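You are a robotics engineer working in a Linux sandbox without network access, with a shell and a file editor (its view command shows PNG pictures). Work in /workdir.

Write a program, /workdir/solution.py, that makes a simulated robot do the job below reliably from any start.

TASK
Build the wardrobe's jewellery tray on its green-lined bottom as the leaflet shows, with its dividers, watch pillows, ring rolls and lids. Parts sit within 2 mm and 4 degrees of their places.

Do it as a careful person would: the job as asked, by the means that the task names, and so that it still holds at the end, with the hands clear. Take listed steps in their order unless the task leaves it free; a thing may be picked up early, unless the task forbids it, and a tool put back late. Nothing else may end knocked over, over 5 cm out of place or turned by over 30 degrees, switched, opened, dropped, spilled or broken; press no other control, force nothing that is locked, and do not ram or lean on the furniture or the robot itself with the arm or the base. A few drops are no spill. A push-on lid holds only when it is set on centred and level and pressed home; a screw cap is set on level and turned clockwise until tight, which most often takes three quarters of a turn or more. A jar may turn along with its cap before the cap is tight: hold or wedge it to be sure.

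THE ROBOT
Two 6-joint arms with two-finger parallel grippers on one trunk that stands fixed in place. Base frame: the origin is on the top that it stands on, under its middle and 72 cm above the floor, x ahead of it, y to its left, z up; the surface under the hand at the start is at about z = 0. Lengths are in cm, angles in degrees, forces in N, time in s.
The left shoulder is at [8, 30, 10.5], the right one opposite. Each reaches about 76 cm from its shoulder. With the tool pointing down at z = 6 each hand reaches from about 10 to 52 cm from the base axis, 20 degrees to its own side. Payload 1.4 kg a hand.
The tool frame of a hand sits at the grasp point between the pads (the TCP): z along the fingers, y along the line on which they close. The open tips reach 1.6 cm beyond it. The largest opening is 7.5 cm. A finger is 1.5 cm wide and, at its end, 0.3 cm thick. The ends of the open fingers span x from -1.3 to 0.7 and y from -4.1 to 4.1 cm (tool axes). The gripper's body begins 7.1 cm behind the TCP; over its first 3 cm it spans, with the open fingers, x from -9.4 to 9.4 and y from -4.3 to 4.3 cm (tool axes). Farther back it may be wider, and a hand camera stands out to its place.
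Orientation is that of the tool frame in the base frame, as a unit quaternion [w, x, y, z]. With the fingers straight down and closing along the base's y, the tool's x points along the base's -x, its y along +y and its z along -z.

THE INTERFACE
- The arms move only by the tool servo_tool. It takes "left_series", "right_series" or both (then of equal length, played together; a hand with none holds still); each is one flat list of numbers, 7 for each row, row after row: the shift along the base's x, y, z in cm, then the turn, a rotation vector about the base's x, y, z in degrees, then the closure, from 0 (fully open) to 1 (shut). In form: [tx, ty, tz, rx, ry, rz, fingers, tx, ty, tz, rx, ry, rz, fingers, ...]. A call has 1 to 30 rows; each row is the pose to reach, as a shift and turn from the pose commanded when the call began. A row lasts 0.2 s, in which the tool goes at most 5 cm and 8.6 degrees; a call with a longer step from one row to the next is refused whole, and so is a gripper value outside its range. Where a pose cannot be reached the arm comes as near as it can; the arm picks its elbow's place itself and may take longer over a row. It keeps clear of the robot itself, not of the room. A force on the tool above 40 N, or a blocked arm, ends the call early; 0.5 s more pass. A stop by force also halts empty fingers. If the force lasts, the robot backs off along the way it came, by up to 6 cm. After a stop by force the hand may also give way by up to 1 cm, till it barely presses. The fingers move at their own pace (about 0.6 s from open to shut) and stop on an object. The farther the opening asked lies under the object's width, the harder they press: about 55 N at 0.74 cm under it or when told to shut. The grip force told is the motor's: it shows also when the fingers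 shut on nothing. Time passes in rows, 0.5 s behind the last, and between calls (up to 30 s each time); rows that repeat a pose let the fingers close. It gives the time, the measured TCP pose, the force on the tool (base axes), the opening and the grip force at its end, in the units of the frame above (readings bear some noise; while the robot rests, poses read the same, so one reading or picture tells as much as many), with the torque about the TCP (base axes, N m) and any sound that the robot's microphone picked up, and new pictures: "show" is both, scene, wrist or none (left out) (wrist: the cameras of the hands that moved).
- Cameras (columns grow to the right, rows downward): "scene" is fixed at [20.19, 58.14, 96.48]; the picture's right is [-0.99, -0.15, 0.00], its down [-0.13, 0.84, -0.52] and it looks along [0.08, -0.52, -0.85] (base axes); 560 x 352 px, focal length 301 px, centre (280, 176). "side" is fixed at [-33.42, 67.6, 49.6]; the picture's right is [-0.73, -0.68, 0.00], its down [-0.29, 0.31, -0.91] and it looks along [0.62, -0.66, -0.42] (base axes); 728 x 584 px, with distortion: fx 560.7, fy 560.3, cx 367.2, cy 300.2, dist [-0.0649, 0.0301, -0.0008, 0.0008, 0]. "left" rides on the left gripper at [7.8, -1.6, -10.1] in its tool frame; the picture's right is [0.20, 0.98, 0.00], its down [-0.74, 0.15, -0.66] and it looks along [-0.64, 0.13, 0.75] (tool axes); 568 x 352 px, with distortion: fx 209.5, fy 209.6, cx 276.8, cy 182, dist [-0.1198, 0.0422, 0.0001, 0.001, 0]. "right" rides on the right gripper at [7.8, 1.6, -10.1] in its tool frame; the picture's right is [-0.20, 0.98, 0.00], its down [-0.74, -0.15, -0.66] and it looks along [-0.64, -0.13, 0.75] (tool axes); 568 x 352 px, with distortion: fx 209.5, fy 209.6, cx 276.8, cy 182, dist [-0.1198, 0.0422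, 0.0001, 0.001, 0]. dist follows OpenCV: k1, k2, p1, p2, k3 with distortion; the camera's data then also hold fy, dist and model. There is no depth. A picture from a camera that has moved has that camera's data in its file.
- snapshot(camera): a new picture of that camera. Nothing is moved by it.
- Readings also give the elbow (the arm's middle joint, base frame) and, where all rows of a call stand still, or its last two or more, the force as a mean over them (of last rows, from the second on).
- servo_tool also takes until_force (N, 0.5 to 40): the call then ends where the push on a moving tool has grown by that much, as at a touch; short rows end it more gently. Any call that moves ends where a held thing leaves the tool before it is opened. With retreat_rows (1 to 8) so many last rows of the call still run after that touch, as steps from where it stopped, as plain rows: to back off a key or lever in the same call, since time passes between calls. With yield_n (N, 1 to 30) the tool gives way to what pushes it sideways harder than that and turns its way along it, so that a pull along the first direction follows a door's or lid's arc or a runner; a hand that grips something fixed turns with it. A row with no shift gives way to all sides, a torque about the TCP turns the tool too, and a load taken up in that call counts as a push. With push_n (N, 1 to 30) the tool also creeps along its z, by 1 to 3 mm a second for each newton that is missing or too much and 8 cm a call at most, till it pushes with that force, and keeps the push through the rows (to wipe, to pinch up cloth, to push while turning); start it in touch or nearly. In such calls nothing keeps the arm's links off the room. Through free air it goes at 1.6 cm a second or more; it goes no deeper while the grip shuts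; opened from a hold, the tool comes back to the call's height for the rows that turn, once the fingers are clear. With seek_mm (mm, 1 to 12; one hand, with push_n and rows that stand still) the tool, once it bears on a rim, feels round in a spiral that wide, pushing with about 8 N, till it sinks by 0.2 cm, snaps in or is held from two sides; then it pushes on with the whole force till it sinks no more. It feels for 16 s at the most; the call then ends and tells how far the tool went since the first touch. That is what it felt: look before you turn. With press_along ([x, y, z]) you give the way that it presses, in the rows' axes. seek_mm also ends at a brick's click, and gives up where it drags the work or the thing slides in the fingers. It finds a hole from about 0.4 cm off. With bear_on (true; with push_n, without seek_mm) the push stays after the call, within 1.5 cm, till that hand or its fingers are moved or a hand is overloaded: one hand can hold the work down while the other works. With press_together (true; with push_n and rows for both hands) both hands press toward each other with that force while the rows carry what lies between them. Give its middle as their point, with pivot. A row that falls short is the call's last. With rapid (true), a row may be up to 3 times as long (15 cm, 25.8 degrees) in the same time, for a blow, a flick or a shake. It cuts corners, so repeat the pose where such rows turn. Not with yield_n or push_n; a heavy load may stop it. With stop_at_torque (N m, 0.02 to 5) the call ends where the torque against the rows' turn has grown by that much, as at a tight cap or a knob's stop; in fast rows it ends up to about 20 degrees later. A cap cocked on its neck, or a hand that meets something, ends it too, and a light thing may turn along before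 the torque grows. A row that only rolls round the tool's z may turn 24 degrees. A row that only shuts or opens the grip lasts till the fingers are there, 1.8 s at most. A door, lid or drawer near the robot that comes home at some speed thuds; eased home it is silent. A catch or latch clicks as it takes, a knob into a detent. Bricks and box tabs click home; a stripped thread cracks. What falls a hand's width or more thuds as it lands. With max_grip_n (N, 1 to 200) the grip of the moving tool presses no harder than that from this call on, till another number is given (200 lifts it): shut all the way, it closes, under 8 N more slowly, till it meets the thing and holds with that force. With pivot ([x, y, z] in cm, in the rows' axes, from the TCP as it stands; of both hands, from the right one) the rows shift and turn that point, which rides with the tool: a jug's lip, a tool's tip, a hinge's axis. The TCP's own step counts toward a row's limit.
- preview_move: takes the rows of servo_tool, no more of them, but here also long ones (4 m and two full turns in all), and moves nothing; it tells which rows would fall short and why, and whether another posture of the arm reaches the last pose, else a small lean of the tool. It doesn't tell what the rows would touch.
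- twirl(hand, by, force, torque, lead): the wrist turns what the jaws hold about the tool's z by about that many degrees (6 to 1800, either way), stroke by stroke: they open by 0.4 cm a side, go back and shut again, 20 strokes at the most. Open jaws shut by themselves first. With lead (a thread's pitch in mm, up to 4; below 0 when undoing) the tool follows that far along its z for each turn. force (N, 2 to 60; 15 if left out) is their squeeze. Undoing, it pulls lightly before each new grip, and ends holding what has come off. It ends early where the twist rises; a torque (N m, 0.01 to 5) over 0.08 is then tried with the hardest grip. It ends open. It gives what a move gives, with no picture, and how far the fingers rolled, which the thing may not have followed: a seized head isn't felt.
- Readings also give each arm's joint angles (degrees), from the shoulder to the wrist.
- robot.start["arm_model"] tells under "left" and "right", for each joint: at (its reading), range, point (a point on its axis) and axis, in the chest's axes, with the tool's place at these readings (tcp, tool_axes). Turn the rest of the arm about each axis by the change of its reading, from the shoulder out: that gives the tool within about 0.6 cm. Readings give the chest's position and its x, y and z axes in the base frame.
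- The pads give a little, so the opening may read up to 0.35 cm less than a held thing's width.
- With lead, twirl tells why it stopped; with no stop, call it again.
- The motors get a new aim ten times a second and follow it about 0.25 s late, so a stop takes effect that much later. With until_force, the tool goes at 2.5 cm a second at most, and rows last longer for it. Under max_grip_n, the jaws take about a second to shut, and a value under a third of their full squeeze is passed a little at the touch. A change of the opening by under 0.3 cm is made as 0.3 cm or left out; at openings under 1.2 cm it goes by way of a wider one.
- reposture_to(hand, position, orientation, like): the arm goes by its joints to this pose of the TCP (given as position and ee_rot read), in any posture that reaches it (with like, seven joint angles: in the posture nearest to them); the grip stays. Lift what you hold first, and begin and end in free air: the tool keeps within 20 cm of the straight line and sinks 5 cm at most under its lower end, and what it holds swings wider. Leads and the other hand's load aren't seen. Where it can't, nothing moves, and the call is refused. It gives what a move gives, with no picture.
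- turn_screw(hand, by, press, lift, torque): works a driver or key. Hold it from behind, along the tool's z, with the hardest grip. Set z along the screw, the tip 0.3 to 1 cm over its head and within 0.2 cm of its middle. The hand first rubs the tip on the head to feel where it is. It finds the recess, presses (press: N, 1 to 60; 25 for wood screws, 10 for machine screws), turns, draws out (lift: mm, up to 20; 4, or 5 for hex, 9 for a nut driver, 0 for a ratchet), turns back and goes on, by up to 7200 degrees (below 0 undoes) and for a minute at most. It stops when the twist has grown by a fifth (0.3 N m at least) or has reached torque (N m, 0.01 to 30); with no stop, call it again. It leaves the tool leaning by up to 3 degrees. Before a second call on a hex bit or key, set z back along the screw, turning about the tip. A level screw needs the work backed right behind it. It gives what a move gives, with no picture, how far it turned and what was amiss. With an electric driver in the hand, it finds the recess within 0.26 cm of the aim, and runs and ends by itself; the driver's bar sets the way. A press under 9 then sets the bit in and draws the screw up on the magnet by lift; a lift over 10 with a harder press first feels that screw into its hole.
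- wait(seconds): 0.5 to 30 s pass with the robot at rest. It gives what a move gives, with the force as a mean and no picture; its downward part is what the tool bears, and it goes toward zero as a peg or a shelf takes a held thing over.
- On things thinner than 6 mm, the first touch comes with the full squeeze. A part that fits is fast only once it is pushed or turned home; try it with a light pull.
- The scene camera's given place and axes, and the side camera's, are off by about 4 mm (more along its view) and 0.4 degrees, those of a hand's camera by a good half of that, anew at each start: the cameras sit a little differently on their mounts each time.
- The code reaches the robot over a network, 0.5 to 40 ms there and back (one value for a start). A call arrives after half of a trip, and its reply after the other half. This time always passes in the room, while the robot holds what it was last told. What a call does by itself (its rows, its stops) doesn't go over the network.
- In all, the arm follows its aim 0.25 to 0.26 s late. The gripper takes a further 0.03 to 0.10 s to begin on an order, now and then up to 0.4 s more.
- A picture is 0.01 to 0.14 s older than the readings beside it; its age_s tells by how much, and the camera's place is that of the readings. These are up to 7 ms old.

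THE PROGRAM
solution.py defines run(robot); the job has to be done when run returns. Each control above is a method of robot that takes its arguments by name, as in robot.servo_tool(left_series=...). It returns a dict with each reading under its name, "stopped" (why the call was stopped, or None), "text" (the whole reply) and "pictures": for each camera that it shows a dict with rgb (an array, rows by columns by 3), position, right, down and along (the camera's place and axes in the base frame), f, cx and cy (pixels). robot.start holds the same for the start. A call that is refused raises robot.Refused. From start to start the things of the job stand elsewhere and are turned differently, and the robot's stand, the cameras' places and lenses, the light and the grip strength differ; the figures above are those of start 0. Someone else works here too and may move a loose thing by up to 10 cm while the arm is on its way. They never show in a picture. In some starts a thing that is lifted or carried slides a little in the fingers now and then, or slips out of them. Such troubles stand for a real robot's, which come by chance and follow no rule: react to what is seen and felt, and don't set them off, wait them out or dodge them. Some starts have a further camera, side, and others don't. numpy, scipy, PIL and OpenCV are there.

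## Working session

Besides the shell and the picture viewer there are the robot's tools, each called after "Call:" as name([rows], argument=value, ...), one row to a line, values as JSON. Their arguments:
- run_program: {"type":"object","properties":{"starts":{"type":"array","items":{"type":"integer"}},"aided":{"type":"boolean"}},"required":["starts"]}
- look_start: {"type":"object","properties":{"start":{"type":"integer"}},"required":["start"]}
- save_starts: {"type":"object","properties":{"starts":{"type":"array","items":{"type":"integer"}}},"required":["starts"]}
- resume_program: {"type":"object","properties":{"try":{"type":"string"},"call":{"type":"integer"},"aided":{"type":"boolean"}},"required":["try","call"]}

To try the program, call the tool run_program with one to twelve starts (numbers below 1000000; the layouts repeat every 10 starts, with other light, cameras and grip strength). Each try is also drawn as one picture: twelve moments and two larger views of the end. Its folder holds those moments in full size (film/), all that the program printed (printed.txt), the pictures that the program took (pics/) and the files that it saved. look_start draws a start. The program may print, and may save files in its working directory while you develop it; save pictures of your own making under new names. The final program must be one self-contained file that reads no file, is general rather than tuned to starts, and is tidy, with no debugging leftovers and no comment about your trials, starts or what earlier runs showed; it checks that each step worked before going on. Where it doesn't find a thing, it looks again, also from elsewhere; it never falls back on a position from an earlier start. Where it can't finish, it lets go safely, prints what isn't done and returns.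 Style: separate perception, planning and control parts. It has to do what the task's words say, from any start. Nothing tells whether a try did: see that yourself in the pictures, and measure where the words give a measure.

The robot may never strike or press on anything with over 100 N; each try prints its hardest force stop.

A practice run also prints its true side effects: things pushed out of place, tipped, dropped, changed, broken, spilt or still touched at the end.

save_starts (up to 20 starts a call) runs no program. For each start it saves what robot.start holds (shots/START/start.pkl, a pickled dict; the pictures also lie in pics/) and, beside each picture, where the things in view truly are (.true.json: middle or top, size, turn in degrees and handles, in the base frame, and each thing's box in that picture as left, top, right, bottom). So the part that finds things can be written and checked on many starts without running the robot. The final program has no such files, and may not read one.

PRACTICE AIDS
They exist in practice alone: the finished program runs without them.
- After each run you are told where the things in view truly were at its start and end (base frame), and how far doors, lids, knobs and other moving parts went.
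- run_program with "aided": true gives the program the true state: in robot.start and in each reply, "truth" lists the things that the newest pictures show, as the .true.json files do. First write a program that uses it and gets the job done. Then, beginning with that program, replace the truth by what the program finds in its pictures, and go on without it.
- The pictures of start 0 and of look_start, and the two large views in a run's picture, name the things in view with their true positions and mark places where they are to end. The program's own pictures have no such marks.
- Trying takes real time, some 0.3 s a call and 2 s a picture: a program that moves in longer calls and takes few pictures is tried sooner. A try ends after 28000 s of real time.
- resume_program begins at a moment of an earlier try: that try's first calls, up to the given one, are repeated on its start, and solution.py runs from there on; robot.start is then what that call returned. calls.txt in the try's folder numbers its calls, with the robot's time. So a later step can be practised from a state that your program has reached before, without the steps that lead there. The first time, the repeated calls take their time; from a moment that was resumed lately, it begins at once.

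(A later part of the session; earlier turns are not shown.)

```bash
cd /workdir && cat src/70_job.py
```

```text
# ======================================================================================
# Control: looking around
# ======================================================================================

# Points on the robot's left whose surroundings, with those on its right, cover the arms' reach.
LOOKOUTS = np.array([(14, 54, 0), (40, 42, 0), (42, 12, 0), (14, 12, 0)], float)


class Scout:
    """Moves the cameras about for the finder."""

    def __init__(self, robot, planner, arms):
        self.robot, self.planner, self.arms = robot, planner, arms
        self.tracker, self.finder = planner.tracker, Finder(planner.tracker)
        self.visited = []

    def fixed_views(self):
        for arm in self.arms.values():
            arm.park()
        return [snapshot(self.robot, self.tracker, camera)
                for camera in self.tracker.cameras if camera not in SIDES]

    def look(self, side, target, radius, lowest, unlike):
        self.arms[other_side(side)].park()
        self.arms[side].travel(self.planner.viewpoint(side, target, radius, lowest, unlike))
        return self.arms[side].view()

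    def tour(self, targets, radius, lowest):
        """A view of each point, by the nearer hand and from where it has not lately looked."""
        views = []
        for target in targets:
            views.append(self.look(SIDES[int(target[Y] < 0)], target, radius, lowest, self.visited))
            self.visited = self.visited[-11:] + [views[-1].pose[:3, 3]]
        return views

    def tour_of_table(self):
        targets = np.vstack([LOOKOUTS, LOOKOUTS * (1, -1, 1)])
        on_table = cell_values(ndimage.binary_dilation(self.finder.table, iterations=20), targets)
        return self.tour(targets[on_table], 12, 18)

    def survey(self):
        """Finds everything for the first time."""
        views = [self.tracker.view(*item) for item in self.robot.start['pictures'].items()]
        for arm in self.arms.values():
            arm.travel(np.r_[arm.hand.joints[0], RAISED[1:]])
        views += self.fixed_views()
        self.finder.glance(views)
        views += self.tour_of_table()
        self.finder.first_look(views)
        self.finder.take_stock(views, [AT_REST])
        self.finder.glance(views)
        if self.tracker.lost(*KIT, *HOLDERS):
            self.finder.take_stock(views[-8:] + self.tour_of_table(), [AT_REST])

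    def search(self, point):
        """Finds out what has changed around a point, and looks elsewhere for what is gone."""
        views = []
        for more in (lambda: self.tour([point * (1, 1, 0)] * 3, 11, 14) + self.fixed_views(),
                     self.tour_of_table):
            views += more()
            self.finder.sift(views, .5)
            if self.tracker.lost(*KIT, *HOLDERS):
                self.finder.take_stock(views, [AT_REST, TUMBLED])
            if not self.tracker.lost(*KIT):
                break


# ======================================================================================
# Control: the job
# ======================================================================================

MOST_STEPS, MOST_TROUBLES = 120, 25


class Builder:
    """Does, step by step, whatever brings the tray nearer to being done."""

    def __init__(self, robot):
        self.robot, self.tracker = robot, Tracker(robot.start)
        self.planner = Planner(self.tracker)
        self.arms = {side: Arm(robot, self.planner, side) for side in SIDES}
        self.scout = Scout(robot, self.planner, self.arms)
        self.finder = self.scout.finder
        self.focus, self.home = self.tracker.tray, set()
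        self.troubles, self.setbacks, self.upset = 0, 0, False

    def jobs(self):
        """The kinds and places that are still empty, in the leaflet's order."""
        return [(kind, place) for kind, places in PLACES.items() for place in places
                if not any(body.place is not None and norm((body.place - place)[:3, 3]) < .1
                           for body in self.tracker.all(kind))]

    def route(self, kind):
        places = [place for wanted, place in self.jobs() if wanted == kind]
        return Route(self.planner, self.finder.bare_table, kind, places)

    def confirm(self, arm, body, amounts):
        """Makes sure that a part is where it is thought to be. Tells whether it also lies the
        way round that it was thought to."""
        view = arm.view()
        if self.tracker.refit(view, body, amounts)[body].poor:
            if not body.parent:
                self.tracker.lose(body)
            raise Trouble(f'the {body.kind} is not where it was')
        return not (body.kind in BOARDS and body.parent is not self.tracker.tray
                    and self.finder.turn_right(body, [view]))

    def reach_for(self, arm, body, grasp):
        """Brings the open fingers round a part, unless it proves to lie another way round."""
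        arm.opening, self.focus = grasp.opening, body
        before = grasp.pose @ shift(z=-5 if body.is_held else -grasp.depth)
        arm.travel_over(body.pose @ before, () if body.is_held else (5, 3.5, 2, 1))
        if not self.confirm(arm, body, (.05, .4) if body.parent else (.4, 1.2)):
            return False
        for goal, tolerance in ((before, .4), (grasp.pose, .15)):
            for _ in range(3):
                arm.settle_at(body.pose @ goal)
                if not self.confirm(arm, body, (.02, .4)):
                    arm.withdraw(4)
                    return False
                if norm((inv(arm.hand.pose) @ body.pose @ goal)[:2, 3]) < tolerance:
                    break
        return True

    def has_room(self, side, body, grasp):
        """Whether a hand can come down on a part and lift it. Near the robot's own foot only
        the robot can tell."""
        arm, tool = self.arms[side], body.pose @ grasp.pose
        before, inward = tool @ shift(z=-grasp.depth), (arm.hand.chain.base - tool[:3, 3])[:2]
        q, margin = self.planner.reach(side, shift(*.7 * inward / norm(inward)) @ np.array(
            [shift(z=5) @ before, before, tool, shift(z=3.5) @ tool, shift(z=7) @ tool]))
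        q = q[margin > 0]
        if not len(q) or self.planner.gaps(side, q, grasp.opening)[:, 3].min() > 2:
            return True
        self.arms[other_side(side)].park()
        arm.travel(np.r_[np.clip(q[0, 0], -75, 75), RAISED[1:]])
        return arm.would_pass(q, grasp.opening)

    def take(self, side, body, grasp):
        arm = self.arms[side]
        self.arms[other_side(side)].park()
        if self.reach_for(arm, body, grasp):
            arm.close_on(body, grasp)
            arm.take_over(body)
            arm.lift()
            arm.check_hold()

    def stand(self, arm, spot):
        """Sets a held part down on the table."""
        body = arm.load
        arm.travel_over(spot @ inv(body.value), (5, 3.5, 2.2))
        arm.check_hold()
        arm.settle_at(shift(z=.8) @ spot @ inv(body.value))
        arm.check_hold(.02)
        arm.ease_to(shift(z=-.4) @ spot @ inv(body.value), .3, 4, touching=True)
        arm.let_go(None, arm.grasp.opening - arm.grasp.width)
        feet = apply(inv(spot), spot[:3, 3] * (1, 1, 0) + grid((-2, 2), (-2, 2), (0,)))
        self.tracker.constrain(body, None, feet, Z, 0, .1)
        arm.withdraw(arm.grasp.depth + 1)
        self.confirm(arm, body, (.1, .5))

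    def hand_over(self, giver, offer, grasp):
        body, taker = giver.load, self.arms[other_side(giver.side)]
        giver.travel_over(offer @ inv(body.value), ())
        giver.settle_at(giver.aim())
        giver.check_hold()
        if self.reach_for(taker, body, grasp):
            taker.close_on(body, grasp)
            taker.take_over(body)
            giver.grip(giver.grasp.opening)
            giver.withdraw(5)
            taker.check_hold()

    def put_aside(self, arm):
        """Sets a held part down wherever there is room."""
        body = arm.load
        spot = self.route(body.kind).spot(arm.side, body, arm.grasp._replace(pose=inv(body.value)), True)
        self.stand(arm, arm.taken_from if spot is None else spot)

    def fit(self, arm, seat):
        body = arm.load
        self.home.discard(body)
        if (BoardFitting if body.kind in BOARDS else BlockFitting)(arm, seat).run():
            self.home.add(body)
            self.inspect(arm, body)
        self.setbacks = 0

    def inspect(self, arm, body):
        """Looks from another side whether a part, and all the others, sit in their places."""
        tracker = self.tracker
        view = self.scout.look(arm.side, (body.middle + tracker.tray.middle) / 2, 7, 12,
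                               [tracker.cameras[arm.side].pose[:3, 3]])
        tracker.unsettle(tracker.tray, .05)
        for part, seen in tracker.refit(view, body, (0, .3, .8)).items():
            if part.parent is tracker.tray and part.kind not in CUSHIONS:
                seat = tracker.seat_of(part)
                if seat is None or seen.expected * (.5 - seen.share) > 4 \
                        or part is body and seen.expected > 15 and seen.poor:
                    tracker.unsettle(part, .3)
                    raise Trouble(f'a {part.kind} does not sit in its place')
                if rise(part.kind, part.value, seat) > .3:
                    self.home.discard(part)

    def press(self, body):
        """Presses a part home, by the arm that is at hand if it can."""
        route = Route(self.planner, None, body.kind, [body.place])
        options = [(grasp.cost + 3 * arm.is_parked(), side, grasp) for side, arm in self.arms.items()
                   for grasp in route.fitting[side][:1]]
        self.home.add(body)
        if options:
            _, side, grasp = min(options, key=lambda option: option[0])
            self.arms[other_side(side)].park()
            self.focus = body
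            if not press_home(self.arms[side], body, next(route.fittings(side, [grasp]))[1], grasp):
                self.tracker.lose(body)
                raise Trouble(f'a {body.kind} does not lie in its place')
            if body.kind not in CUSHIONS:
                self.inspect(self.arms[side], body)

    def advance(self, arm, kind):
        """Brings a held part one step nearer to its place, or sets it down to take it anew."""
        body = arm.load
        self.arms[other_side(arm.side)].park()
        step = body.kind == kind and arm.setbacks < 2 and self.route(kind).next_step(
            arm.side, body, arm.grasp._replace(pose=inv(body.value)))
        if not step:
            self.setbacks += 1
            self.put_aside(arm)
        elif step.action == STAND:
            self.stand(arm, step.pose)
        elif step.action == PASS:
            self.hand_over(arm, step.pose, step.grasp)
        else:
            self.fit(arm, step.pose)

    def pull_tray(self):
        """Pulls the tray by one of its walls to where the arms reach its empty places."""
        plan = plan_pull(self.planner, self.finder.table, self.jobs()) \
            or plan_pull(self.planner, self.finder.table, self.jobs()[:1])
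        if not plan:
            raise Trouble('the tray is out of reach')
        side, wall, grasp, step = plan
        arm, tray = self.arms[side], self.tracker.tray
        self.arms[other_side(side)].park()
        self.reach_for(arm, wall, grasp)
        arm.close_on(wall, grasp)
        self.home.discard(wall)
        start, origin, way, drawn = arm.aim(), tray.middle, step / norm(step), 0
        try:
            while drawn < norm(step) + 5 and (rest := norm(step) - (tray.middle - origin) @ way) > .4:
                before, drawn = arm.hand.pose, drawn + np.clip(rest, 1, 3)
                arm.ease_to(pose(drawn * way) @ start, .3, 3, touching=True)
                tray.value = shift(*(arm.hand.pose - before)[:2, 3]) @ tray.value
                self.confirm(arm, tray, (.3, 1))
        finally:
            arm.relax()
            arm.grip(arm.hand.opening + 1.5)
        arm.withdraw(4)
        self.confirm(arm, tray, (.1, .5))

    def recover(self):
        """Gets the hands clear and finds out how things lie now."""
        point = self.focus.middle if self.focus.known else self.tracker.tray.middle
        for arm in sorted(self.arms.values(), key=lambda arm: arm.load is not None):
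            arm.setbacks += 1
            arm.get_clear()
        self.scout.search(point)
        self.upset = False

    def unpressed(self):
        """The parts that lie in their seats but are not known to be home."""
        seated = [body for body in self.tracker.bodies if body.place is not None]
        self.home &= set(seated)
        return [body for body in seated if body not in self.home]

    def step(self):
        loaded = [arm for arm in self.arms.values() if arm.load]
        if self.unpressed() and not loaded:
            return self.press(self.unpressed()[0])
        kind, tray = self.jobs()[0][0], self.tracker.tray
        loose = [body for body in self.tracker.all(kind) if body.place is None]
        strays = [body for body in loose
                  if (np.abs(apply(inv(tray.pose), body.middle)) < tray.shape.size / 2)[:2].all()]
        if not tray.known or not (loaded or loose):
            raise Trouble(f'a {kind if tray.known else BOTTOM} is missing')
        if loaded:
            self.advance(loaded[0], kind)
        elif not self.route(kind).is_open():
            self.pull_tray()
        else:
            route, whim = self.route(kind), 2 * self.setbacks
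            for choice in itertools.chain(route.choices(strays, whim), route.choices(loose, whim)):
                if self.has_room(*choice):
                    return self.take(*choice)
            raise Trouble(f'no {kind} is within reach')

    def build(self):
        for _ in range(MOST_STEPS):
            try:
                if self.upset:
                    self.recover()
                self.tracker.note_places()
                if not self.jobs() and not self.unpressed():
                    return
                self.step()
            except Exception as trouble:
                print(f'Trouble: {trouble}.')
                self.troubles, self.setbacks, self.upset = self.troubles + 1, self.setbacks + 1, True
                if self.troubles > MOST_TROUBLES:
                    return

    def clear_away(self):
        """Leaves the hands empty and out of the way."""
        for arm in self.arms.values():
            for action in (arm.get_clear, lambda: arm.load and self.put_aside(arm), arm.park):
                try:
                    action()
                except Exception as trouble:
                    print(f'Trouble: {trouble}.')


def run(robot):
    builder = Builder(robot)
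    builder.scout.survey()
    builder.build()
    builder.clear_away()
    undone = [kind for kind, _ in builder.jobs()]
    print(f'Not in place: {", ".join(undone)}.' if undone else 'The tray is built.')
```

```bash
cd /workdir && cat src/00_head.py src/10_kit.py
```

```text
"""Builds the jewellery tray with two arms.

The file has four parts: models (geometry, the kit, the arms), perception (finding and
tracking things in the pictures), planning (grasps and paths) and control (the moves
and the job). Lengths are in cm, angles in degrees, and poses are 4 x 4 matrices.
"""
import itertools
from collections import namedtuple
from functools import cache, cached_property
from types import SimpleNamespace

import cv2
import numpy as np
from scipy import ndimage
from scipy.spatial import ConvexHull
from scipy.spatial.distance import cdist
from scipy.spatial.transform import Rotation

SIDES = ('left', 'right')
X, Y, Z = range(3)
norm = np.linalg.norm


class Trouble(Exception):
    """A step did not work out."""


def other_side(side):
    return SIDES[1 - SIDES.index(side)]


# ======================================================================================
# Models: poses
# ======================================================================================

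def rot(vector):
    return cv2.Rodrigues(np.radians(np.asarray(vector, float)))[0]


def rotvec(matrix):
    return Rotation.from_matrix(matrix).as_rotvec(degrees=True)


def pose(position=(0, 0, 0), rotation=np.eye(3)):
    T = np.eye(4)
    T[:3, :3], T[:3, 3] = rotation, position
    return T


def shift(x=0, y=0, z=0):
    return pose((x, y, z))


def turn(axis, angles):
    """The rotation about one axis, for one angle or for an array of them."""
    angles = np.radians(angles)
    i, j = (axis + 1) % 3, (axis + 2) % 3
    T = np.zeros(np.shape(angles) + (4, 4))
    T[..., axis, axis] = T[..., 3, 3] = 1
    T[..., i, i] = T[..., j, j] = np.cos(angles)
    T[..., j, i] = np.sin(angles)
    T[..., i, j] = -T[..., j, i]
    return T


def flat(x, y, z, yaw):
    return shift(x, y, z) @ turn(Z, yaw)


def inv(T):
    return np.linalg.inv(T)


def apply(T, points):
    return np.asarray(points, float) @ T[:3, :3].T + T[:3, 3]


def apply_each(poses, points):
    return points @ np.swapaxes(poses[..., :3, :3], -1, -2) + poses[..., None, :3, 3]


def nudge(T, step):
    """Shifts a pose and turns it about its own origin, both in its parent's axes."""
    return pose(T[:3, 3] + step[:3], rot(step[3:]) @ T[:3, :3])


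def difference(A, B):
    """The step that nudges pose B onto pose A."""
    return np.r_[A[:3, 3] - B[:3, 3], rotvec(A[:3, :3] @ B[:3, :3].T)]


def between(A, B, shares):
    """Poses on the straight way from A to B."""
    step = difference(B, A)
    return np.array([nudge(A, share * step) for share in shares])


def screws(axes, origin):
    """Turns a nudge in these axes about this origin into a twist about the base origin."""
    return np.block([[axes, np.radians(np.cross(origin, axes.T).T)], [np.zeros((3, 3)), axes]])


def heading(T):
    return np.degrees(np.arctan2(T[1, 0], T[0, 0]))


def is_upright(T):
    return T[Z, Z] > .8


def grid(*axes):
    return np.array(list(itertools.product(*axes)), float)


HALF_TURN = turn(Z, 180)


# ======================================================================================
# Models: the kit
# ======================================================================================

TABLE, WALNUT, GREEN, PINE, RED, CREAM, BRASS, UNKNOWN = range(8)


class Solid:
    """A convex piece of one material; a smooth one has no edges but its outline."""

    def __init__(self, cloud, material, smooth=False):
        hull = ConvexHull(cloud)
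        self.material, self.smooth = material, smooth
        self.cloud = hull.points[hull.vertices]
        self.planes = np.unique(hull.equations.round(5), axis=0)
        self.low, self.high = self.cloud.min(0), self.cloud.max(0)

    def distance(self, points):
        """How far points are outside a box or a wedge; below zero inside."""
        beyond = points @ self.planes[:, :3].T + self.planes[:, 3]
        return norm(np.maximum(beyond, 0), axis=-1) + np.minimum(beyond.max(-1), 0)


def box(x, y, z, material):
    """A box from three ranges; a single number is a size about the origin."""
    return Solid(grid(*[(-r / 2, r / 2) if np.isscalar(r) else r for r in (x, y, z)]), material)


def peg(x, y, rings, material):
    angles = np.linspace(0, 2 * np.pi, 16, endpoint=False)
    return Solid([(x + r * np.cos(a), y + r * np.sin(a), z) for r, z in rings for a in angles],
                 material, smooth=True)


def cushion(size, radius, material):
    corner = np.array([v for v in grid(*[(0, .42, 1)] * 3) if v.max() == 1])
    corner = np.array(size) / 2 - radius + radius * corner / norm(corner, axis=1)[:, None]
    cloud = np.vstack([corner * signs for signs in grid(*[(-1, 1)] * 3)])
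    return Solid(cloud + (0, 0, size[Z] / 2), material, smooth=True)


def between_cuts(length, cuts):
    """What is left of a length after cuts (middle, width) on both sides of its middle."""
    ends = sorted(s * middle + e * width / 2 for middle, width in cuts
                  for s in (-1, 1) for e in (-1, 1))
    ends = [-length / 2, *ends, length / 2]
    return list(zip(ends[::2], ends[1::2]))


class Shape:
    """Solids that form one thing, and fewer that bound it for the arms to keep clear of."""

    def __init__(self, solids, bounds=None):
        self.solids = solids
        self.low = np.min([s.low for s in solids], 0)
        self.high = np.max([s.high for s in solids], 0)
        self.size, self.middle = self.high - self.low, (self.high + self.low) / 2
        self.bounds = bounds or [box(*zip(self.low, self.high), UNKNOWN)]

    def distance(self, points):
        return np.min([bound.distance(points) for bound in self.bounds], 0)

    @cached_property
    def edges(self, spacing=.3):
        """Rows of point and step along those edges that the joined boxes still have."""
        boxes = [s for s in self.solids if len(s.cloud) == 8 and s.material != UNKNOWN]
        rows = [np.zeros((0, 6))]
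        for solid, axis, corner in itertools.product(boxes, range(3), grid((0, 1), (0, 1))):
            size, across = solid.high - solid.low, [(axis + 1) % 3, (axis + 2) % 3]
            if size[axis] < .2:
                continue
            count = max(2, int(size[axis] / spacing))
            step = np.eye(3)[axis] * size[axis] / count
            points = solid.low + np.outer(np.arange(count) + .5, step)
            points[:, across] += corner * size[across]
            around = np.full((4, count), -1)
            for materials, side in zip(around, ((-1, -1), (1, -1), (1, 1), (-1, 1))):
                probe = points.copy()
                probe[:, across] += .004 * np.array(side)
                for other in boxes:
                    materials[((probe > other.low) & (probe < other.high)).all(1)] = other.material
            a, b, c, d = around
            level = ((a == b) & (c == d)) | ((a == d) & (b == c))
            rows.append(np.c_[points, np.tile(step, (count, 1))][~level & (around.min(0) < 0)])
        return np.unique(np.vstack(rows).round(4), axis=0)

    def corners(self):
        return grid(*zip(self.low, self.high))

    @cached_property
    def skin(self):
        """Points on the edges of the bounding box."""
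        corners = self.corners()
        return np.vstack([np.linspace(a, b, 2 + int(norm(a - b) / 1.2))
                          for a, b in itertools.combinations(corners, 2) if (a != b).sum() == 1])


def wall(length, thickness, grooves):
    back, cut, front = -thickness / 2, thickness / 2 - .4, thickness / 2
    return [box(length, (back, cut), (0, 4.5), WALNUT)] + \
        [box(x, (cut, front), (0, 4.5), WALNUT) for x in between_cuts(length, grooves)]


def divider(length, notch_at, whole, notched):
    return [box(length, .6, whole, PINE)] + \
        [box(x, .6, notched, PINE) for x in between_cuts(length, [(notch_at, .68)])]


SLOTS, SLOT_FLOOR = (-6.75, -2.25, 2.25, 6.75), .9


def holder(length):
    """A plate with two combs; the boards stand in them along its x."""
    rails = [sorted(s * np.array([length / 2 - 2.3, length / 2 - .8])) for s in (-1, 1)]
    teeth = between_cuts(17.5, [(y, 1) for y in SLOTS if y > 0])
    plate = box(length, 17.5, (0, .6), PINE)
    return Shape([plate] + [box(x, 17.5, (.6, .9), PINE) for x in rails]
                 + [box(x, y, (.9, 2.1), PINE) for x in rails for y in teeth],
                 bounds=[plate] + [box(x, 17.5, (.6, 2.1), PINE) for x in rails])


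FLOOR, WALL_TOP, DIVIDER_TOP = .9, 5.4, 4.5     # heights in the tray's frame
PINS = grid((-8.5, 8.5), (-8.9, 8.9), (FLOOR + .9,))


def lined_bottom():
    plate, lining = box(27, 19, (0, FLOOR), WALNUT), box(23.7, 16.5, (FLOOR, FLOOR + .04), GREEN)
    pins = [peg(x, y, [(.3, FLOOR), (.3, top - .15), (.18, top)], PINE) for x, y, top in PINS]
    return Shape([plate, lining] + pins,
                 bounds=[plate] + [box(*zip(pin.low, pin.high), PINE) for pin in pins])


BOTTOM, LONG_WALL, SHORT_WALL, LONG_DIVIDER, SHORT_DIVIDER, ROLL, PILLOW, LID = KIT = (
    'bottom', 'long wall', 'short wall', 'long divider', 'short divider', 'ring roll',
    'watch pillow', 'lid')
LONG_HOLDER, SHORT_HOLDER = HOLDERS = 'long holder', 'short holder'
LEAFLET = 'leaflet'
BOARDS = (LONG_WALL, SHORT_WALL, LONG_DIVIDER, SHORT_DIVIDER)
CUSHIONS = (ROLL, PILLOW)
HELD_IN = dict(zip(BOARDS, HOLDERS * 2))

# Each origin is under the thing's middle; x is along its length and grooves face +y.
SHAPES = {kind: Shape(solids) for kind, solids in {
    LONG_WALL: wall(27, 1.2, [(12.4, 1.08), (4.2, .68)]),
    SHORT_WALL: wall(17.32, 1, [(2.9, .68)]),
    LONG_DIVIDER: divider(24.52, 4.2, (0, 1.8), (1.8, 3.6)),
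    SHORT_DIVIDER: divider(17.32, 2.9, (1.8, 3.6), (0, 1.8)),
    ROLL: [cushion((7.6, 2.5, 3.2), .83, RED)],
    PILLOW: [cushion((7.2, 5, 3.8), 1.1, CREAM)],
    LID: [box(7.66, 4.95, (0, .6), WALNUT), box(8.3, 4.95, (.6, 1), WALNUT),
          peg(0, 0, [(.6, 1), (.6, 2.6)], BRASS)],
}.items()}
EASEL = [Solid([(x, y, z) for x in (-21, 21) for y, z in ((-11.75, 0), (11.75, 0), (8, 23.6),
                                                          (11.75, 23.6))], UNKNOWN)]
SHAPES.update({BOTTOM: lined_bottom(), LONG_HOLDER: holder(20), SHORT_HOLDER: holder(14),
               LEAFLET: Shape(EASEL, EASEL)})


def marks(*groups):
    return np.vstack([np.c_[grid(*where), np.tile(normal, (len(grid(*where)), 1))]
                      for *where, normal in groups])


# Points in the grooves, notches and holes that tell which way round a board is, each with the
# normal of its face.
MARKS = {
    LONG_WALL: marks(((-12.4, -4.2, 4.2, 12.4), (.6,), (.7, 2.2, 3.8), (0, 1, 0)),
                     ((-12.4, -4.2, 4.2, 12.4), (.42,), (4.5,), (0, 0, 1)),
                     ((-8.5, 8.5), (-.1, 0, .1), (0,), (0, 0, -1))),
    SHORT_WALL: marks(((-2.9, 2.9), (.5,), (.7, 2.2, 3.8), (0, 1, 0)),
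                      ((-2.9, 2.9), (.32,), (4.5,), (0, 0, 1))),
    LONG_DIVIDER: marks(*[((-4.2, 4.2), (.3 * s,), (2.4, 3), (0, s, 0)) for s in (-1, 1)]),
    SHORT_DIVIDER: marks(*[((-2.9, 2.9), (.3 * s,), (.6, 1.2), (0, s, 0)) for s in (-1, 1)]),
}


def pair(x, y, z, yaw):
    return [flat(x, y, z, yaw), flat(-x, -y, z, yaw + 180)]


# The places in the tray's frame, in the leaflet's order.
PLACES = {
    LONG_WALL: pair(0, -8.9, FLOOR, 0),
    SHORT_WALL: pair(12.4, 0, FLOOR, 90),
    LONG_DIVIDER: pair(0, -2.9, FLOOR, 0),
    SHORT_DIVIDER: pair(4.2, 0, FLOOR, 90),
    ROLL: pair(0, -1.28, FLOOR, 0),
    PILLOW: pair(8.2, 0, FLOOR, 0),
    LID: pair(0, -5.75, DIVIDER_TOP - .6, 0),
}

# How far above its place a part first meets the tray.
ENTRY = {LONG_WALL: .9, SHORT_WALL: 4.5, LONG_DIVIDER: 4.5, SHORT_DIVIDER: 4.5,
         ROLL: 3.6, PILLOW: 4.5, LID: 1.5}


def seats(kind, places):
    """The poses that a part may have in some places; a wall has its grooves inward."""
    ways = [np.eye(4)] if kind in (LONG_WALL, SHORT_WALL) else [np.eye(4), HALF_TURN]
    return [place @ way for place in places for way in ways]


def seat_of(kind, T):
    """The seat in which a part lies, going by its pose in the tray's frame, or None. A board
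    may still stand high in it."""
    corners, slack = SHAPES[kind].corners(), .7 if kind in CUSHIONS else .35
    for seat in seats(kind, PLACES[kind]):
        errors = apply(T, corners) - apply(seat, corners)
        errors[:, Z] -= errors[:, Z].clip(-.3, .8 * ENTRY[kind] * (kind in BOARDS))
        if norm(errors, axis=1).max() < slack:
            return seat
    return None


def rise(kind, T, seat):
    """How far the highest corner of a part's underside is above a seat."""
    return apply(inv(seat) @ T, SHAPES[kind].corners()[::2])[:, Z].max()
```

```bash
cd /workdir && cat src/50_planner.py src/55_route.py
```

```text
# ======================================================================================
# Planning: clear postures and paths
# ======================================================================================

LIMIT_MARGIN = 2.5      # degrees kept from the joint limits
STRAY = np.array([12, 10, 12, 12, 6, 35])       # how far the joints stray on a detour
CRUISING_HEIGHT = 8     # above all things that may have come to lie on the table unseen


def parked(side):
    """Postures in which an arm is turned away from the other, the best first."""
    return RAISED + np.outer((60, 75, 45, 90), np.eye(6)[0]) * (-1 if side == 'left' else 1)


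def along_way(stops):
    """Postures, at most two degrees apart, along a way through some stops."""
    return np.vstack([np.linspace(a, b, 2 + int(np.abs(b - a).max() / 2))[1:]
                      for a, b in zip(stops, stops[1:])])


class Planner:
    """Finds postures and paths that are clear, on the tracker's picture of the room."""

    def __init__(self, tracker):
        self.tracker, self.rng = tracker, np.random.default_rng(0)

    def distance(self, points, skip=()):
        """How far points are from the nearest thing that no hand holds."""
        least = np.full(points.shape[:-1], 99.)
        low, high = points.reshape(-1, 3).min(0), points.reshape(-1, 3).max(0)
        for body in self.tracker.resting:
            if body not in skip:
                middle = body.middle
                if norm(middle - middle.clip(low, high)) < norm(body.shape.size) / 2 + 9:
                    least = np.minimum(least, body.shape.distance(apply(inv(body.pose), points)))
        return least

    def balls(self, side, q, opening, load=None):
        """Centres and radii of all that moves with an arm; load is the points of a held part."""
        hand = self.tracker.hands[side]
        points = finger_points(opening) if load is None else np.vstack([finger_points(opening), load])
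        return np.concatenate([hand.balls_at(q), apply_each(hand.pose_at(q), points)], -2), \
            np.r_[BALL_RADII, np.zeros(len(points))]

    def load_of(self, side):
        body = self.tracker.held_by(side)
        return apply(body.value, body.shape.skin) if body else None

    def partner_of(self, side):
        """The balls of the other arm, as it stands."""
        other = self.tracker.hands[other_side(side)]
        return np.c_[self.balls(other.side, other.joints, other.opening, self.load_of(other.side))]

    def gaps(self, side, q, opening, load=None, skip=(), partner=None):
        """For each posture: how far the arm is from things, how far its fingers and load are,
        how high all that is over the table, and how far it is from where the robot would stop
        it for meeting itself. Unless its balls are given, the other arm is taken as parked."""
        centres, radii = self.balls(side, q, opening, load)
        stand, hand, arm = np.searchsorted(LINK_BALLS[:, 0], (2, 6, 7))
        room = self.distance(centres[:, stand:], skip) - radii[stand:]
        own = norm(centres[:, hand:, None] - centres[:, None, :stand], axis=3) - radii[:stand] - 1
        foot = FOOT.distance(centres[:, hand:] - self.tracker.hands[side].chain.base)
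        if partner is None:
            partner = np.c_[self.balls(other_side(side), parked(other_side(side))[0], FULL_OPENING)]
        fixed = np.vstack([MAST_BALLS, partner])
        others = (cdist(centres.reshape(-1, 3), fixed[:, :3]) - fixed[:, 3] - .5).min(1)
        others = others.reshape(len(q), -1)
        others[:, hand:] = np.min([others[:, hand:], own.min(2), foot], 0)
        return np.c_[room[:, :arm - stand].min(1), room[:, arm - stand:].min(1),
                     (centres[..., Z] - radii)[:, stand:].min(1), (others - radii).min(1)]

    def present_gaps(self, side, q):
        return self.gaps(side, q, self.tracker.hands[side].opening, self.load_of(side), (),
                         self.partner_of(side))

    def reach(self, side, poses):
        """The joint readings for tool poses, and their margins from the limits."""
        hand = self.tracker.hands[side]
        q = hand.readings_for(np.asarray(poses))
        return q, hand.chain.margin(q)

    def first_reached(self, side, poses):
        """The first of some tool poses that an arm reaches, or else the last."""
        return poses[np.r_[self.reach(side, poses)[1][:-1] > LIMIT_MARGIN, True].argmax()]

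    def highest(self, side, T, heights):
        """The tool pose raised by the first of these heights that the arm reaches."""
        return self.first_reached(side, [shift(z=height) @ T for height in (*heights, 0)])

    def ranked(self, side, poses, costs, least=LIMIT_MARGIN + .5):
        """Of candidates with some tool poses each: (cost, index, postures) of those that the arm
        reaches, the most comfortable first."""
        if not len(poses):
            return []
        q, margin = self.reach(side, poses)
        margin = margin.min(1)
        costs = costs + 8 / np.maximum(margin, 1) + np.abs(q[:, 0, 4] - 90) / 60 \
            + np.maximum(0, np.abs(q[:, 0, 0]) - 90) / 8
        return [(costs[i], i, q[i]) for i in np.argsort(costs) if margin[i] > least]

    def detours(self, start, goal):
        """The straight way, and random ways round and above it, the shortest first."""
        ways = [np.array([start, goal])]
        for wildness in np.linspace(.1, 1, 260):
            shares = np.sort(self.rng.uniform(-.1, 1.1, self.rng.integers(1, 4)).clip(0, 1))
            stops = start + np.outer(shares, goal - start)
            stops += self.rng.uniform(0, 1) * (RAISED - stops) * (0, 1, 1, 1, 1, 0)
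            stops += wildness * self.rng.normal(size=stops.shape) * STRAY
            ways.append(np.vstack([start, stops, goal]))
        return sorted(ways, key=lambda way: norm(np.diff(way.T).T * (1, 1, 1, .6, .6, .4), axis=1).sum())

    def varied(self, way):
        """A way with some of its stops moved at random, and with more stops if it had few."""
        while len(way) < 6:
            longest = np.abs(np.diff(way, axis=0)).max(1).argmax()
            way = np.insert(way, longest + 1, way[longest:longest + 2].mean(0), 0)
        moved = np.r_[0, self.rng.random(len(way) - 2) < .5, 0]
        return way + np.outer(moved, self.rng.random() * self.rng.normal(size=6) * STRAY)

    def path(self, side, goal):
        """Postures from the present one to the goal: the shortest clear way of many tried. If
        none is clear, the best of them is varied until it is."""
        hand = self.tracker.hands[side]
        ways = self.detours(hand.joints, goal)
        ends = ways[0][[0, -1]]
        at_ends = self.present_gaps(side, ends)

        def lack(q):
            """By what share postures miss the gaps wanted, which grow away from the ends."""
            away = np.abs(q[:, None] - ends).max(2, keepdims=True)
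            wanted = np.minimum((3, 3, CRUISING_HEIGHT, 2.5), (at_ends + away / 12).min(1) - .2)
            missing = ((wanted - self.present_gaps(side, q)) / np.maximum(wanted, .5)).max(1)
            return .8 * missing.max() + .2 * missing.clip(0).mean()

        best, kept, least = [], ways[0], np.inf
        for trial in range(1500):
            way = ways[trial] if trial < len(ways) else self.varied(kept)
            if (hand.chain.margin(way[1:-1]) > LIMIT_MARGIN).all():
                q = along_way(way)
                if lack(q[::4]) + len(q) / 400 < least and (cost := lack(q) + len(q) / 400) < least:
                    best, kept, least = q, way, cost
            if least - len(best) / 400 < .04 + (trial > len(ways)) * trial / 2500:
                return best
        raise Trouble(f'there is no clear way for the {side} arm')

    def rest(self, side):
        """A posture in which an arm is out of the other's way."""
        q = parked(side)
        return q[np.argmax(np.minimum(self.gaps(side, q, FULL_OPENING).min(1), 4))]

    def viewpoint(self, side, target, radius, lowest, unlike=()):
        """A posture, with the fingers above a height, from which a hand's camera sees the
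        surroundings of a point closely and steeply, and not from where it has before."""
        hand, lens = self.tracker.hands[side], self.tracker.lenses[side]
        azimuth = np.degrees(np.arctan2(*(target - hand.chain.base)[1::-1])).clip(-100, 100)
        q = self.rng.uniform((-45 - azimuth, -45, 40, 55, 30, -112),
                             (45 - azimuth, 50, 135, 84, 150, 112), (5000, 6))
        tools = hand.pose_at(q)
        fine = (tools[:, Z, 3] > lowest) & (hand.chain.margin(q) > LIMIT_MARGIN) & (np.abs(q[:, 0]) < 95)
        q, cameras = q[fine], tools[fine] @ self.tracker.cameras[side].value
        points = target + radius * grid(*[np.linspace(-1, 1, 4)] * 2, (0,))
        rays = cameras[:, None, :3, 3] - points
        merit = (lens.shows(apply_each(inv(cameras), points)) * rays[..., Z] ** 2
                 / norm(rays, axis=2) ** 3).mean(1)
        for place in unlike:
            merit *= np.minimum(1, norm(cameras[:, :3, 3] - place, axis=1) / 20)
        q = q[np.argsort(-merit / (1 + np.abs(q - hand.joints).sum(1) / 2000))[:60]]
        return q[np.argmax(np.minimum(self.present_gaps(side, q).min(1), 4))]


# ======================================================================================
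# Planning: how a part gets to its place
# ======================================================================================

# A way to hold a part: the tool's pose in the part's frame, the part's width there, the
# opening on the way in, how far back the tips clear the part, its use and how unwelcome it is.
Grasp = namedtuple('Grasp', 'pose width opening depth use cost')
FIT, STAND, PASS = 'fit', 'stand', 'pass'       # the most that can be done with a part so held

# What to do next with a held part: FIT it in a seat, STAND it at a pose on the table, or PASS
# it at a pose in the air to the other hand, which takes it with a grasp.
Step = namedtuple('Step', 'action pose grasp', defaults=[None])

# Where a board is held to be fitted, and how unwelcome that is. The hand's camera should see the
# end that goes in first.
MAKESHIFT = 9       # a cost that is only accepted when there is no other way
FITTING_OFFSETS = {LONG_WALL: ((6.4, 0), (8.5, .8), (4.5, 2 * MAKESHIFT), (2.5, 2 * MAKESHIFT + 1)),
                   SHORT_WALL: ((1.6, 0), (4, .8)), LONG_DIVIDER: ((6.2, 0), (8.5, .8)),
                   SHORT_DIVIDER: ((1.3, 0), (0, .8), (5.6, 1.6))}
RELEASE = {ROLL: 2.2, PILLOW: 1.9}      # how far above its place a cushion is let go


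def face_grasps(kind, face, width, bite, use, offsets, yaws=(0, 180), leans=(0,)):
    """Grasps whose tips reach so far past a face, which is a pose with its z outward. The
    offsets along the face come with their costs."""
    grasps, hand = [], LINK_BALLS[LINK_BALLS[:, 0] == 6]
    opening = min(width + (2 if kind in CUSHIONS else 2.4), FULL_OPENING)
    for yaw, (offset, cost), lean, tilt in itertools.product(
            yaws, offsets, leans, (0, -10, 10, -20, 20, -30, 30, -40)):
        T = face @ turn(Z, yaw) @ shift(offset, 0, -bite) @ turn(X, lean) \
            @ shift(z=FINGERTIP * (bite > 1)) @ turn(Y, tilt) @ shift(z=FINGERTIP * (bite <= 1)) \
            @ turn(X, 180)
        if (SHAPES[kind].distance(apply(T, hand[:, 1:4])) > hand[:, 4] + .4).all():
            grasps.append(Grasp(T, width, opening, bite + .9, use,
                                cost + abs(tilt) / 12 + abs(lean) / 3 + .3 * (yaw % 90 > 0)))
    return grasps


@cache
def top_grasps(kind, use):
    """Grasps from above, to fit a part or to stand it elsewhere."""
    length, width, height = SHAPES[kind].size
    top, leans = shift(z=height), (0,) if use == FIT else (0, -8, 8, -16, 16)
    if kind == LID:
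        return face_grasps(kind, top, 1.2, 1.4, use, [(0, 0)], range(0, 360, 30), leans)
    if kind in CUSHIONS:
        offsets = [(0, 0)] + [(-2, 3), (2, 3)] * (use != FIT)
        return face_grasps(kind, top, width, 1.7 if kind == ROLL else 1.95, use, offsets, leans=leans)
    offsets = FITTING_OFFSETS[kind] if use == FIT else \
        [(x, abs(x) / 6) for x in (0, 1.5, -1.5, 6.2, -6.2, 10.5, -10.5) if abs(x) < length / 2 - 2]
    return face_grasps(kind, top, width, 2.05, use, offsets, leans=leans)


@cache
def tumbled_grasps(kind):
    """Grasps on a part that lies on its side or on its top."""
    length, width, height = SHAPES[kind].size
    offsets = [(x, abs(abs(x) - 4.5) / 6) for x in (0, 2, -2, 4.5, -4.5, 8, -8) if abs(x) < length / 2 - 1]
    grasps = face_grasps(kind, turn(X, 180), width, .95 if kind == LID else 2, PASS, offsets)
    for angle in (90, -90) * (kind != LID):
        side = shift(z=height / 2) @ turn(X, angle) @ shift(z=width / 2)
        grasps += face_grasps(kind, side, height, min(width - .12, 1.9), PASS, offsets)
    return grasps


def squared(grasp):
    """A grasp as it is once the pads have turned a thin part square to themselves."""
    if grasp.width > 2:
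        return grasp
    closing = grasp.pose[:3, Y]
    axis = np.eye(3)[np.abs(closing).argmax()] * np.sign(closing[np.abs(closing).argmax()])
    return grasp._replace(pose=nudge(grasp.pose, np.r_[0, 0, 0, np.degrees(np.cross(closing, axis))]))


def visits(T, grasp):
    """The tool's poses in taking a part from poses T: on it, drawn back, and lifting it."""
    tool = T @ grasp.pose
    return np.stack([tool, tool @ shift(z=-grasp.depth), shift(z=2.2) @ tool], -3)


class Route:
    """Plans how parts of one kind get to some places in the tray."""

    def __init__(self, planner, bare_table, kind, places, least=LIMIT_MARGIN + .5):
        self.planner, self.tracker, self.bare_table = planner, planner.tracker, bare_table
        self.kind, self.shape, self.least = kind, SHAPES[kind], least
        self.seats = seats(kind, places)

    def fittings(self, side, grasps):
        """Yields (grasp, seat) for the grasps with which an arm can fill a place, each costed for
        that too, the best first."""
        heights, done = (RELEASE.get(self.kind, 0), ENTRY[self.kind], ENTRY[self.kind] + 1.3), set()
        parts = np.array([[self.tracker.tray.pose @ shift(z=h) @ seat for h in heights]
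                          for seat in self.seats])
        dips = turn(Y, (0, 0, -5 * (self.kind in BOARDS)))
        tools = np.concatenate([parts @ grasp.pose @ dips for grasp in grasps])
        costs = np.repeat([grasp.cost for grasp in grasps], len(parts))
        for cost, i, q in self.planner.ranked(side, tools, costs, self.least):
            grasp, seat = divmod(i, len(parts))
            if grasp not in done and (self.planner.gaps(side, q, grasps[grasp].width + .8)
                                      > (.8, -.4 if self.kind in CUSHIONS else .1, 0, 1)).all():
                done.add(grasp)
                yield grasps[grasp]._replace(cost=cost), self.seats[seat]

    def is_open(self):
        """Whether an arm reaches one of the places."""
        return any(next(self.fittings(side, top_grasps(self.kind, FIT)), None) for side in SIDES)

    @cached_property
    def fitting(self):
        """For each arm the grasps that are worth using to fit a part."""
        found = {side: [grasp for grasp, _ in self.fittings(side, top_grasps(self.kind, FIT))]
                 for side in SIDES}
        best = min((grasp.cost for side in SIDES for grasp in found[side]), default=0)
        return {side: [g for g in found[side] if g.cost < best + MAKESHIFT] for side in SIDES}

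    def picks(self, side, body, T, grasps, room=.3, elbow_room=1):
        """Yields the grasps, with their costs, by which an arm can take a part from pose T."""
        grasps = [grasp for grasp in grasps if (T @ grasp.pose)[Z, Z] < -.5]
        tools = np.array([visits(T, grasp) for grasp in grasps])
        for cost, i, q in self.planner.ranked(side, tools, np.array([grasp.cost for grasp in grasps])):
            gaps = self.planner.gaps(side, q, grasps[i].opening, skip=(body,)).min(0)
            if (gaps > (.8, room, -.6, elbow_room)).all():
                yield grasps[i]._replace(cost=cost + 2 * max(0, 1 - gaps[3]))

    def choices(self, bodies, whim=0):
        """Yields the (side, part, grasp) to start with, the best first. A whim varies the order."""
        def options(grasps_of, count, *rooms):
            found = [(grasp.cost + whim * self.planner.rng.random(), side, body, grasp)
                     for body in bodies for side in SIDES for grasp in itertools.islice(
                         self.picks(side, body, body.pose, grasps_of(side, body), *rooms), count)]
            return [option[1:] for option in sorted(found, key=lambda option: option[0])]

        def any_grasps(_, body):
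            grasps = top_grasps(self.kind, STAND) + tumbled_grasps(self.kind)
            in_slot = self.kind in BOARDS and body.pose[Z, 3] > .5
            return [g for g in grasps if not in_slot or abs(g.pose[Z, Y]) < .1 or g.use == PASS]

        for demands in ((5, .3, 1), (8, -.1, 1), (20, -.1, -3)):
            yield from options(lambda side, _: self.fitting[side], *demands)
            for side, body, grasp in options(any_grasps, *demands):
                if self.next_step(side, body, squared(grasp)):
                    yield side, body, grasp

    def next_step(self, side, body, grasp, passes=2):
        """What brings a part that is held with a grasp nearer to its place, or None."""
        if grasp.use == FIT:
            for _, seat in self.fittings(side, [grasp]):
                return Step(FIT, seat)
        if grasp.use != PASS and (spot := self.spot(side, body, grasp)) is not None:
            return Step(STAND, spot)
        taker = other_side(side)
        for grasps in (self.fitting[taker], top_grasps(self.kind, STAND)) if passes else ():
            for offer, taken in itertools.islice(self.hand_overs(side, body, grasp, grasps), 3):
                if self.next_step(taker, body, taken, passes - 1):
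                    return Step(PASS, offer, taken)
        return None

    def free_spots(self, body):
        """Poses on the bare table that are clear of other things, and how clear each is."""
        x, y, yaw = np.random.default_rng(0).uniform((4, -60, -180), (58, 60, 180), (6000, 3)).T
        spots = turn(Z, yaw)
        spots[:, :2, 3] = np.c_[x, y]
        outline = apply_each(spots, self.shape.skin[self.shape.skin[:, Z] < .01])
        on_table = cell_values(self.bare_table, outline).all(1)
        room = self.planner.distance(outline[on_table] + (0, 0, .4), (body,)).min(1)
        return spots[on_table][room > 1.5], room[room > 1.5]

    def spot(self, side, body, grasp, anywhere=False):
        """Where an arm can stand a part so that it can be taken again to be fitted, or None."""
        spots, room = self.free_spots(body)
        costs = np.full(len(spots), 0. if anywhere else np.inf)
        for taker in SIDES:
            for other in self.fitting[taker][:24]:
                margin = self.planner.reach(taker, shift(z=3) @ spots @ other.pose)[1]
                costs = np.minimum(costs, np.where(margin > 6, other.cost + 12 / margin.clip(1), np.inf))
        costs += 6 / np.minimum(room, 6) + np.maximum(0, 15 - spots[:, X, 3]) / 4
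        spots, costs = spots[np.isfinite(costs)], costs[np.isfinite(costs)]
        for _, i, q in self.planner.ranked(side, visits(spots, grasp), costs)[:40]:
            if (self.planner.gaps(side, q, grasp.opening, skip=(body,)) > (1.2, .8, -.6, 1.5)).all() and (
                    anywhere or any(next(self.picks(taker, body, spots[i], self.fitting[taker], .8), None)
                                    for taker in SIDES)):
                return spots[i]
        return None

    def hand_overs(self, side, body, grasp, grasps):
        """Yields (pose, grasp) for where an arm can offer a part, and how the other can take it."""
        taker, planner = other_side(side), self.planner
        grasps = [g for g in grasps if abs(g.pose[Z, Y]) < .1 and (
            self.kind == LID or abs(g.pose[X, 3] - grasp.pose[X, 3]) > min(5.5, self.shape.size[X] / 4))]
        offers = np.array([flat(x, y, z, yaw) @ turn(X, roll) @ turn(Y, pitch)
                           for x, y, z, yaw, roll, pitch in np.random.default_rng(0).uniform(
                               (18, -14, 11, -180, -100, -20), (40, 14, 24, 180, 100, 20), (3000, 6))])

        def both_ends(T):
            return np.stack([T, T @ shift(z=-5)], -3)

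        given = planner.ranked(side, both_ends(offers @ grasp.pose), 0, 8)[:150] if grasps else []
        options = [(cost + more, i, q, k, q2) for cost, i, q in given for more, k, q2 in planner.ranked(
            taker, both_ends(offers[i] @ np.array([g.pose for g in grasps])),
            np.array([g.cost for g in grasps]), 8)[:8]]
        done = set()
        for _, i, q, k, q2 in sorted(options, key=lambda option: option[0])[:400]:
            giver = np.vstack([np.c_[planner.balls(side, posture, grasp.opening)] for posture in q])
            arm = apply(inv(offers[i]), self.tracker.hands[taker].balls_at(q2[0]))
            if k not in done and (self.shape.distance(arm) - BALL_RADII).min() > .4 \
                    and planner.gaps(taker, q2, grasps[k].opening, None, (body,), giver).min() > 1.5 \
                    and planner.gaps(side, q, grasp.opening, apply(inv(grasp.pose), self.shape.skin),
                                     (body,)).min() > 3:
                done.add(k)
                yield offers[i], grasps[k]


def plan_pull(planner, table, jobs):
    """How to pull the tray by a fitted wall until the places of some (kind, place) are all well
    within reach: (side, wall, grasp, the shift of the tray), or None."""
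    tracker, tray = planner.tracker, planner.tracker.tray
    home, parts = tray.value, [body for body in tracker.bodies if tray in (body, body.parent)]
    for step in sorted(grid(np.arange(-16, 9, 1.5), np.arange(-15, 16, 1.5), (0,)), key=norm)[1:]:
        swept = apply(home, tray.shape.skin) + np.linspace(.2, 1, 5)[:, None, None] * step
        if planner.distance(swept, parts).min() < .8 or not cell_values(table, swept).all():
            continue
        tray.value = pose(step) @ home
        blocked = next((i for i, (kind, place) in enumerate(jobs)
                        if not Route(planner, None, kind, [place], 9).is_open()), None)
        tray.value = home
        if blocked is not None:
            jobs = [jobs[blocked]] + jobs[:blocked] + jobs[blocked + 1:]
            continue
        options = []
        for wall, side in itertools.product(parts, SIDES):
            grasps = top_grasps(wall.kind, STAND) if wall.kind in (LONG_WALL, SHORT_WALL) else []
            grasps = [g._replace(cost=g.cost + norm(np.cross((wall.pose @ g.pose - home)[:3, 3], step)[Z])
                                 / norm(step)) for g in grasps if abs(g.pose[Z, Y]) < .1
                      and planner.reach(side, pose(1.2 * step) @ wall.pose @ g.pose)[1] > 5]
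            picks = Route(planner, None, wall.kind, []).picks(side, wall, wall.pose, grasps)
            options += [(side, wall, grasp, step) for grasp in itertools.islice(picks, 1)]
        if options:
            return min(options, key=lambda option: option[2].cost)
    return None
```

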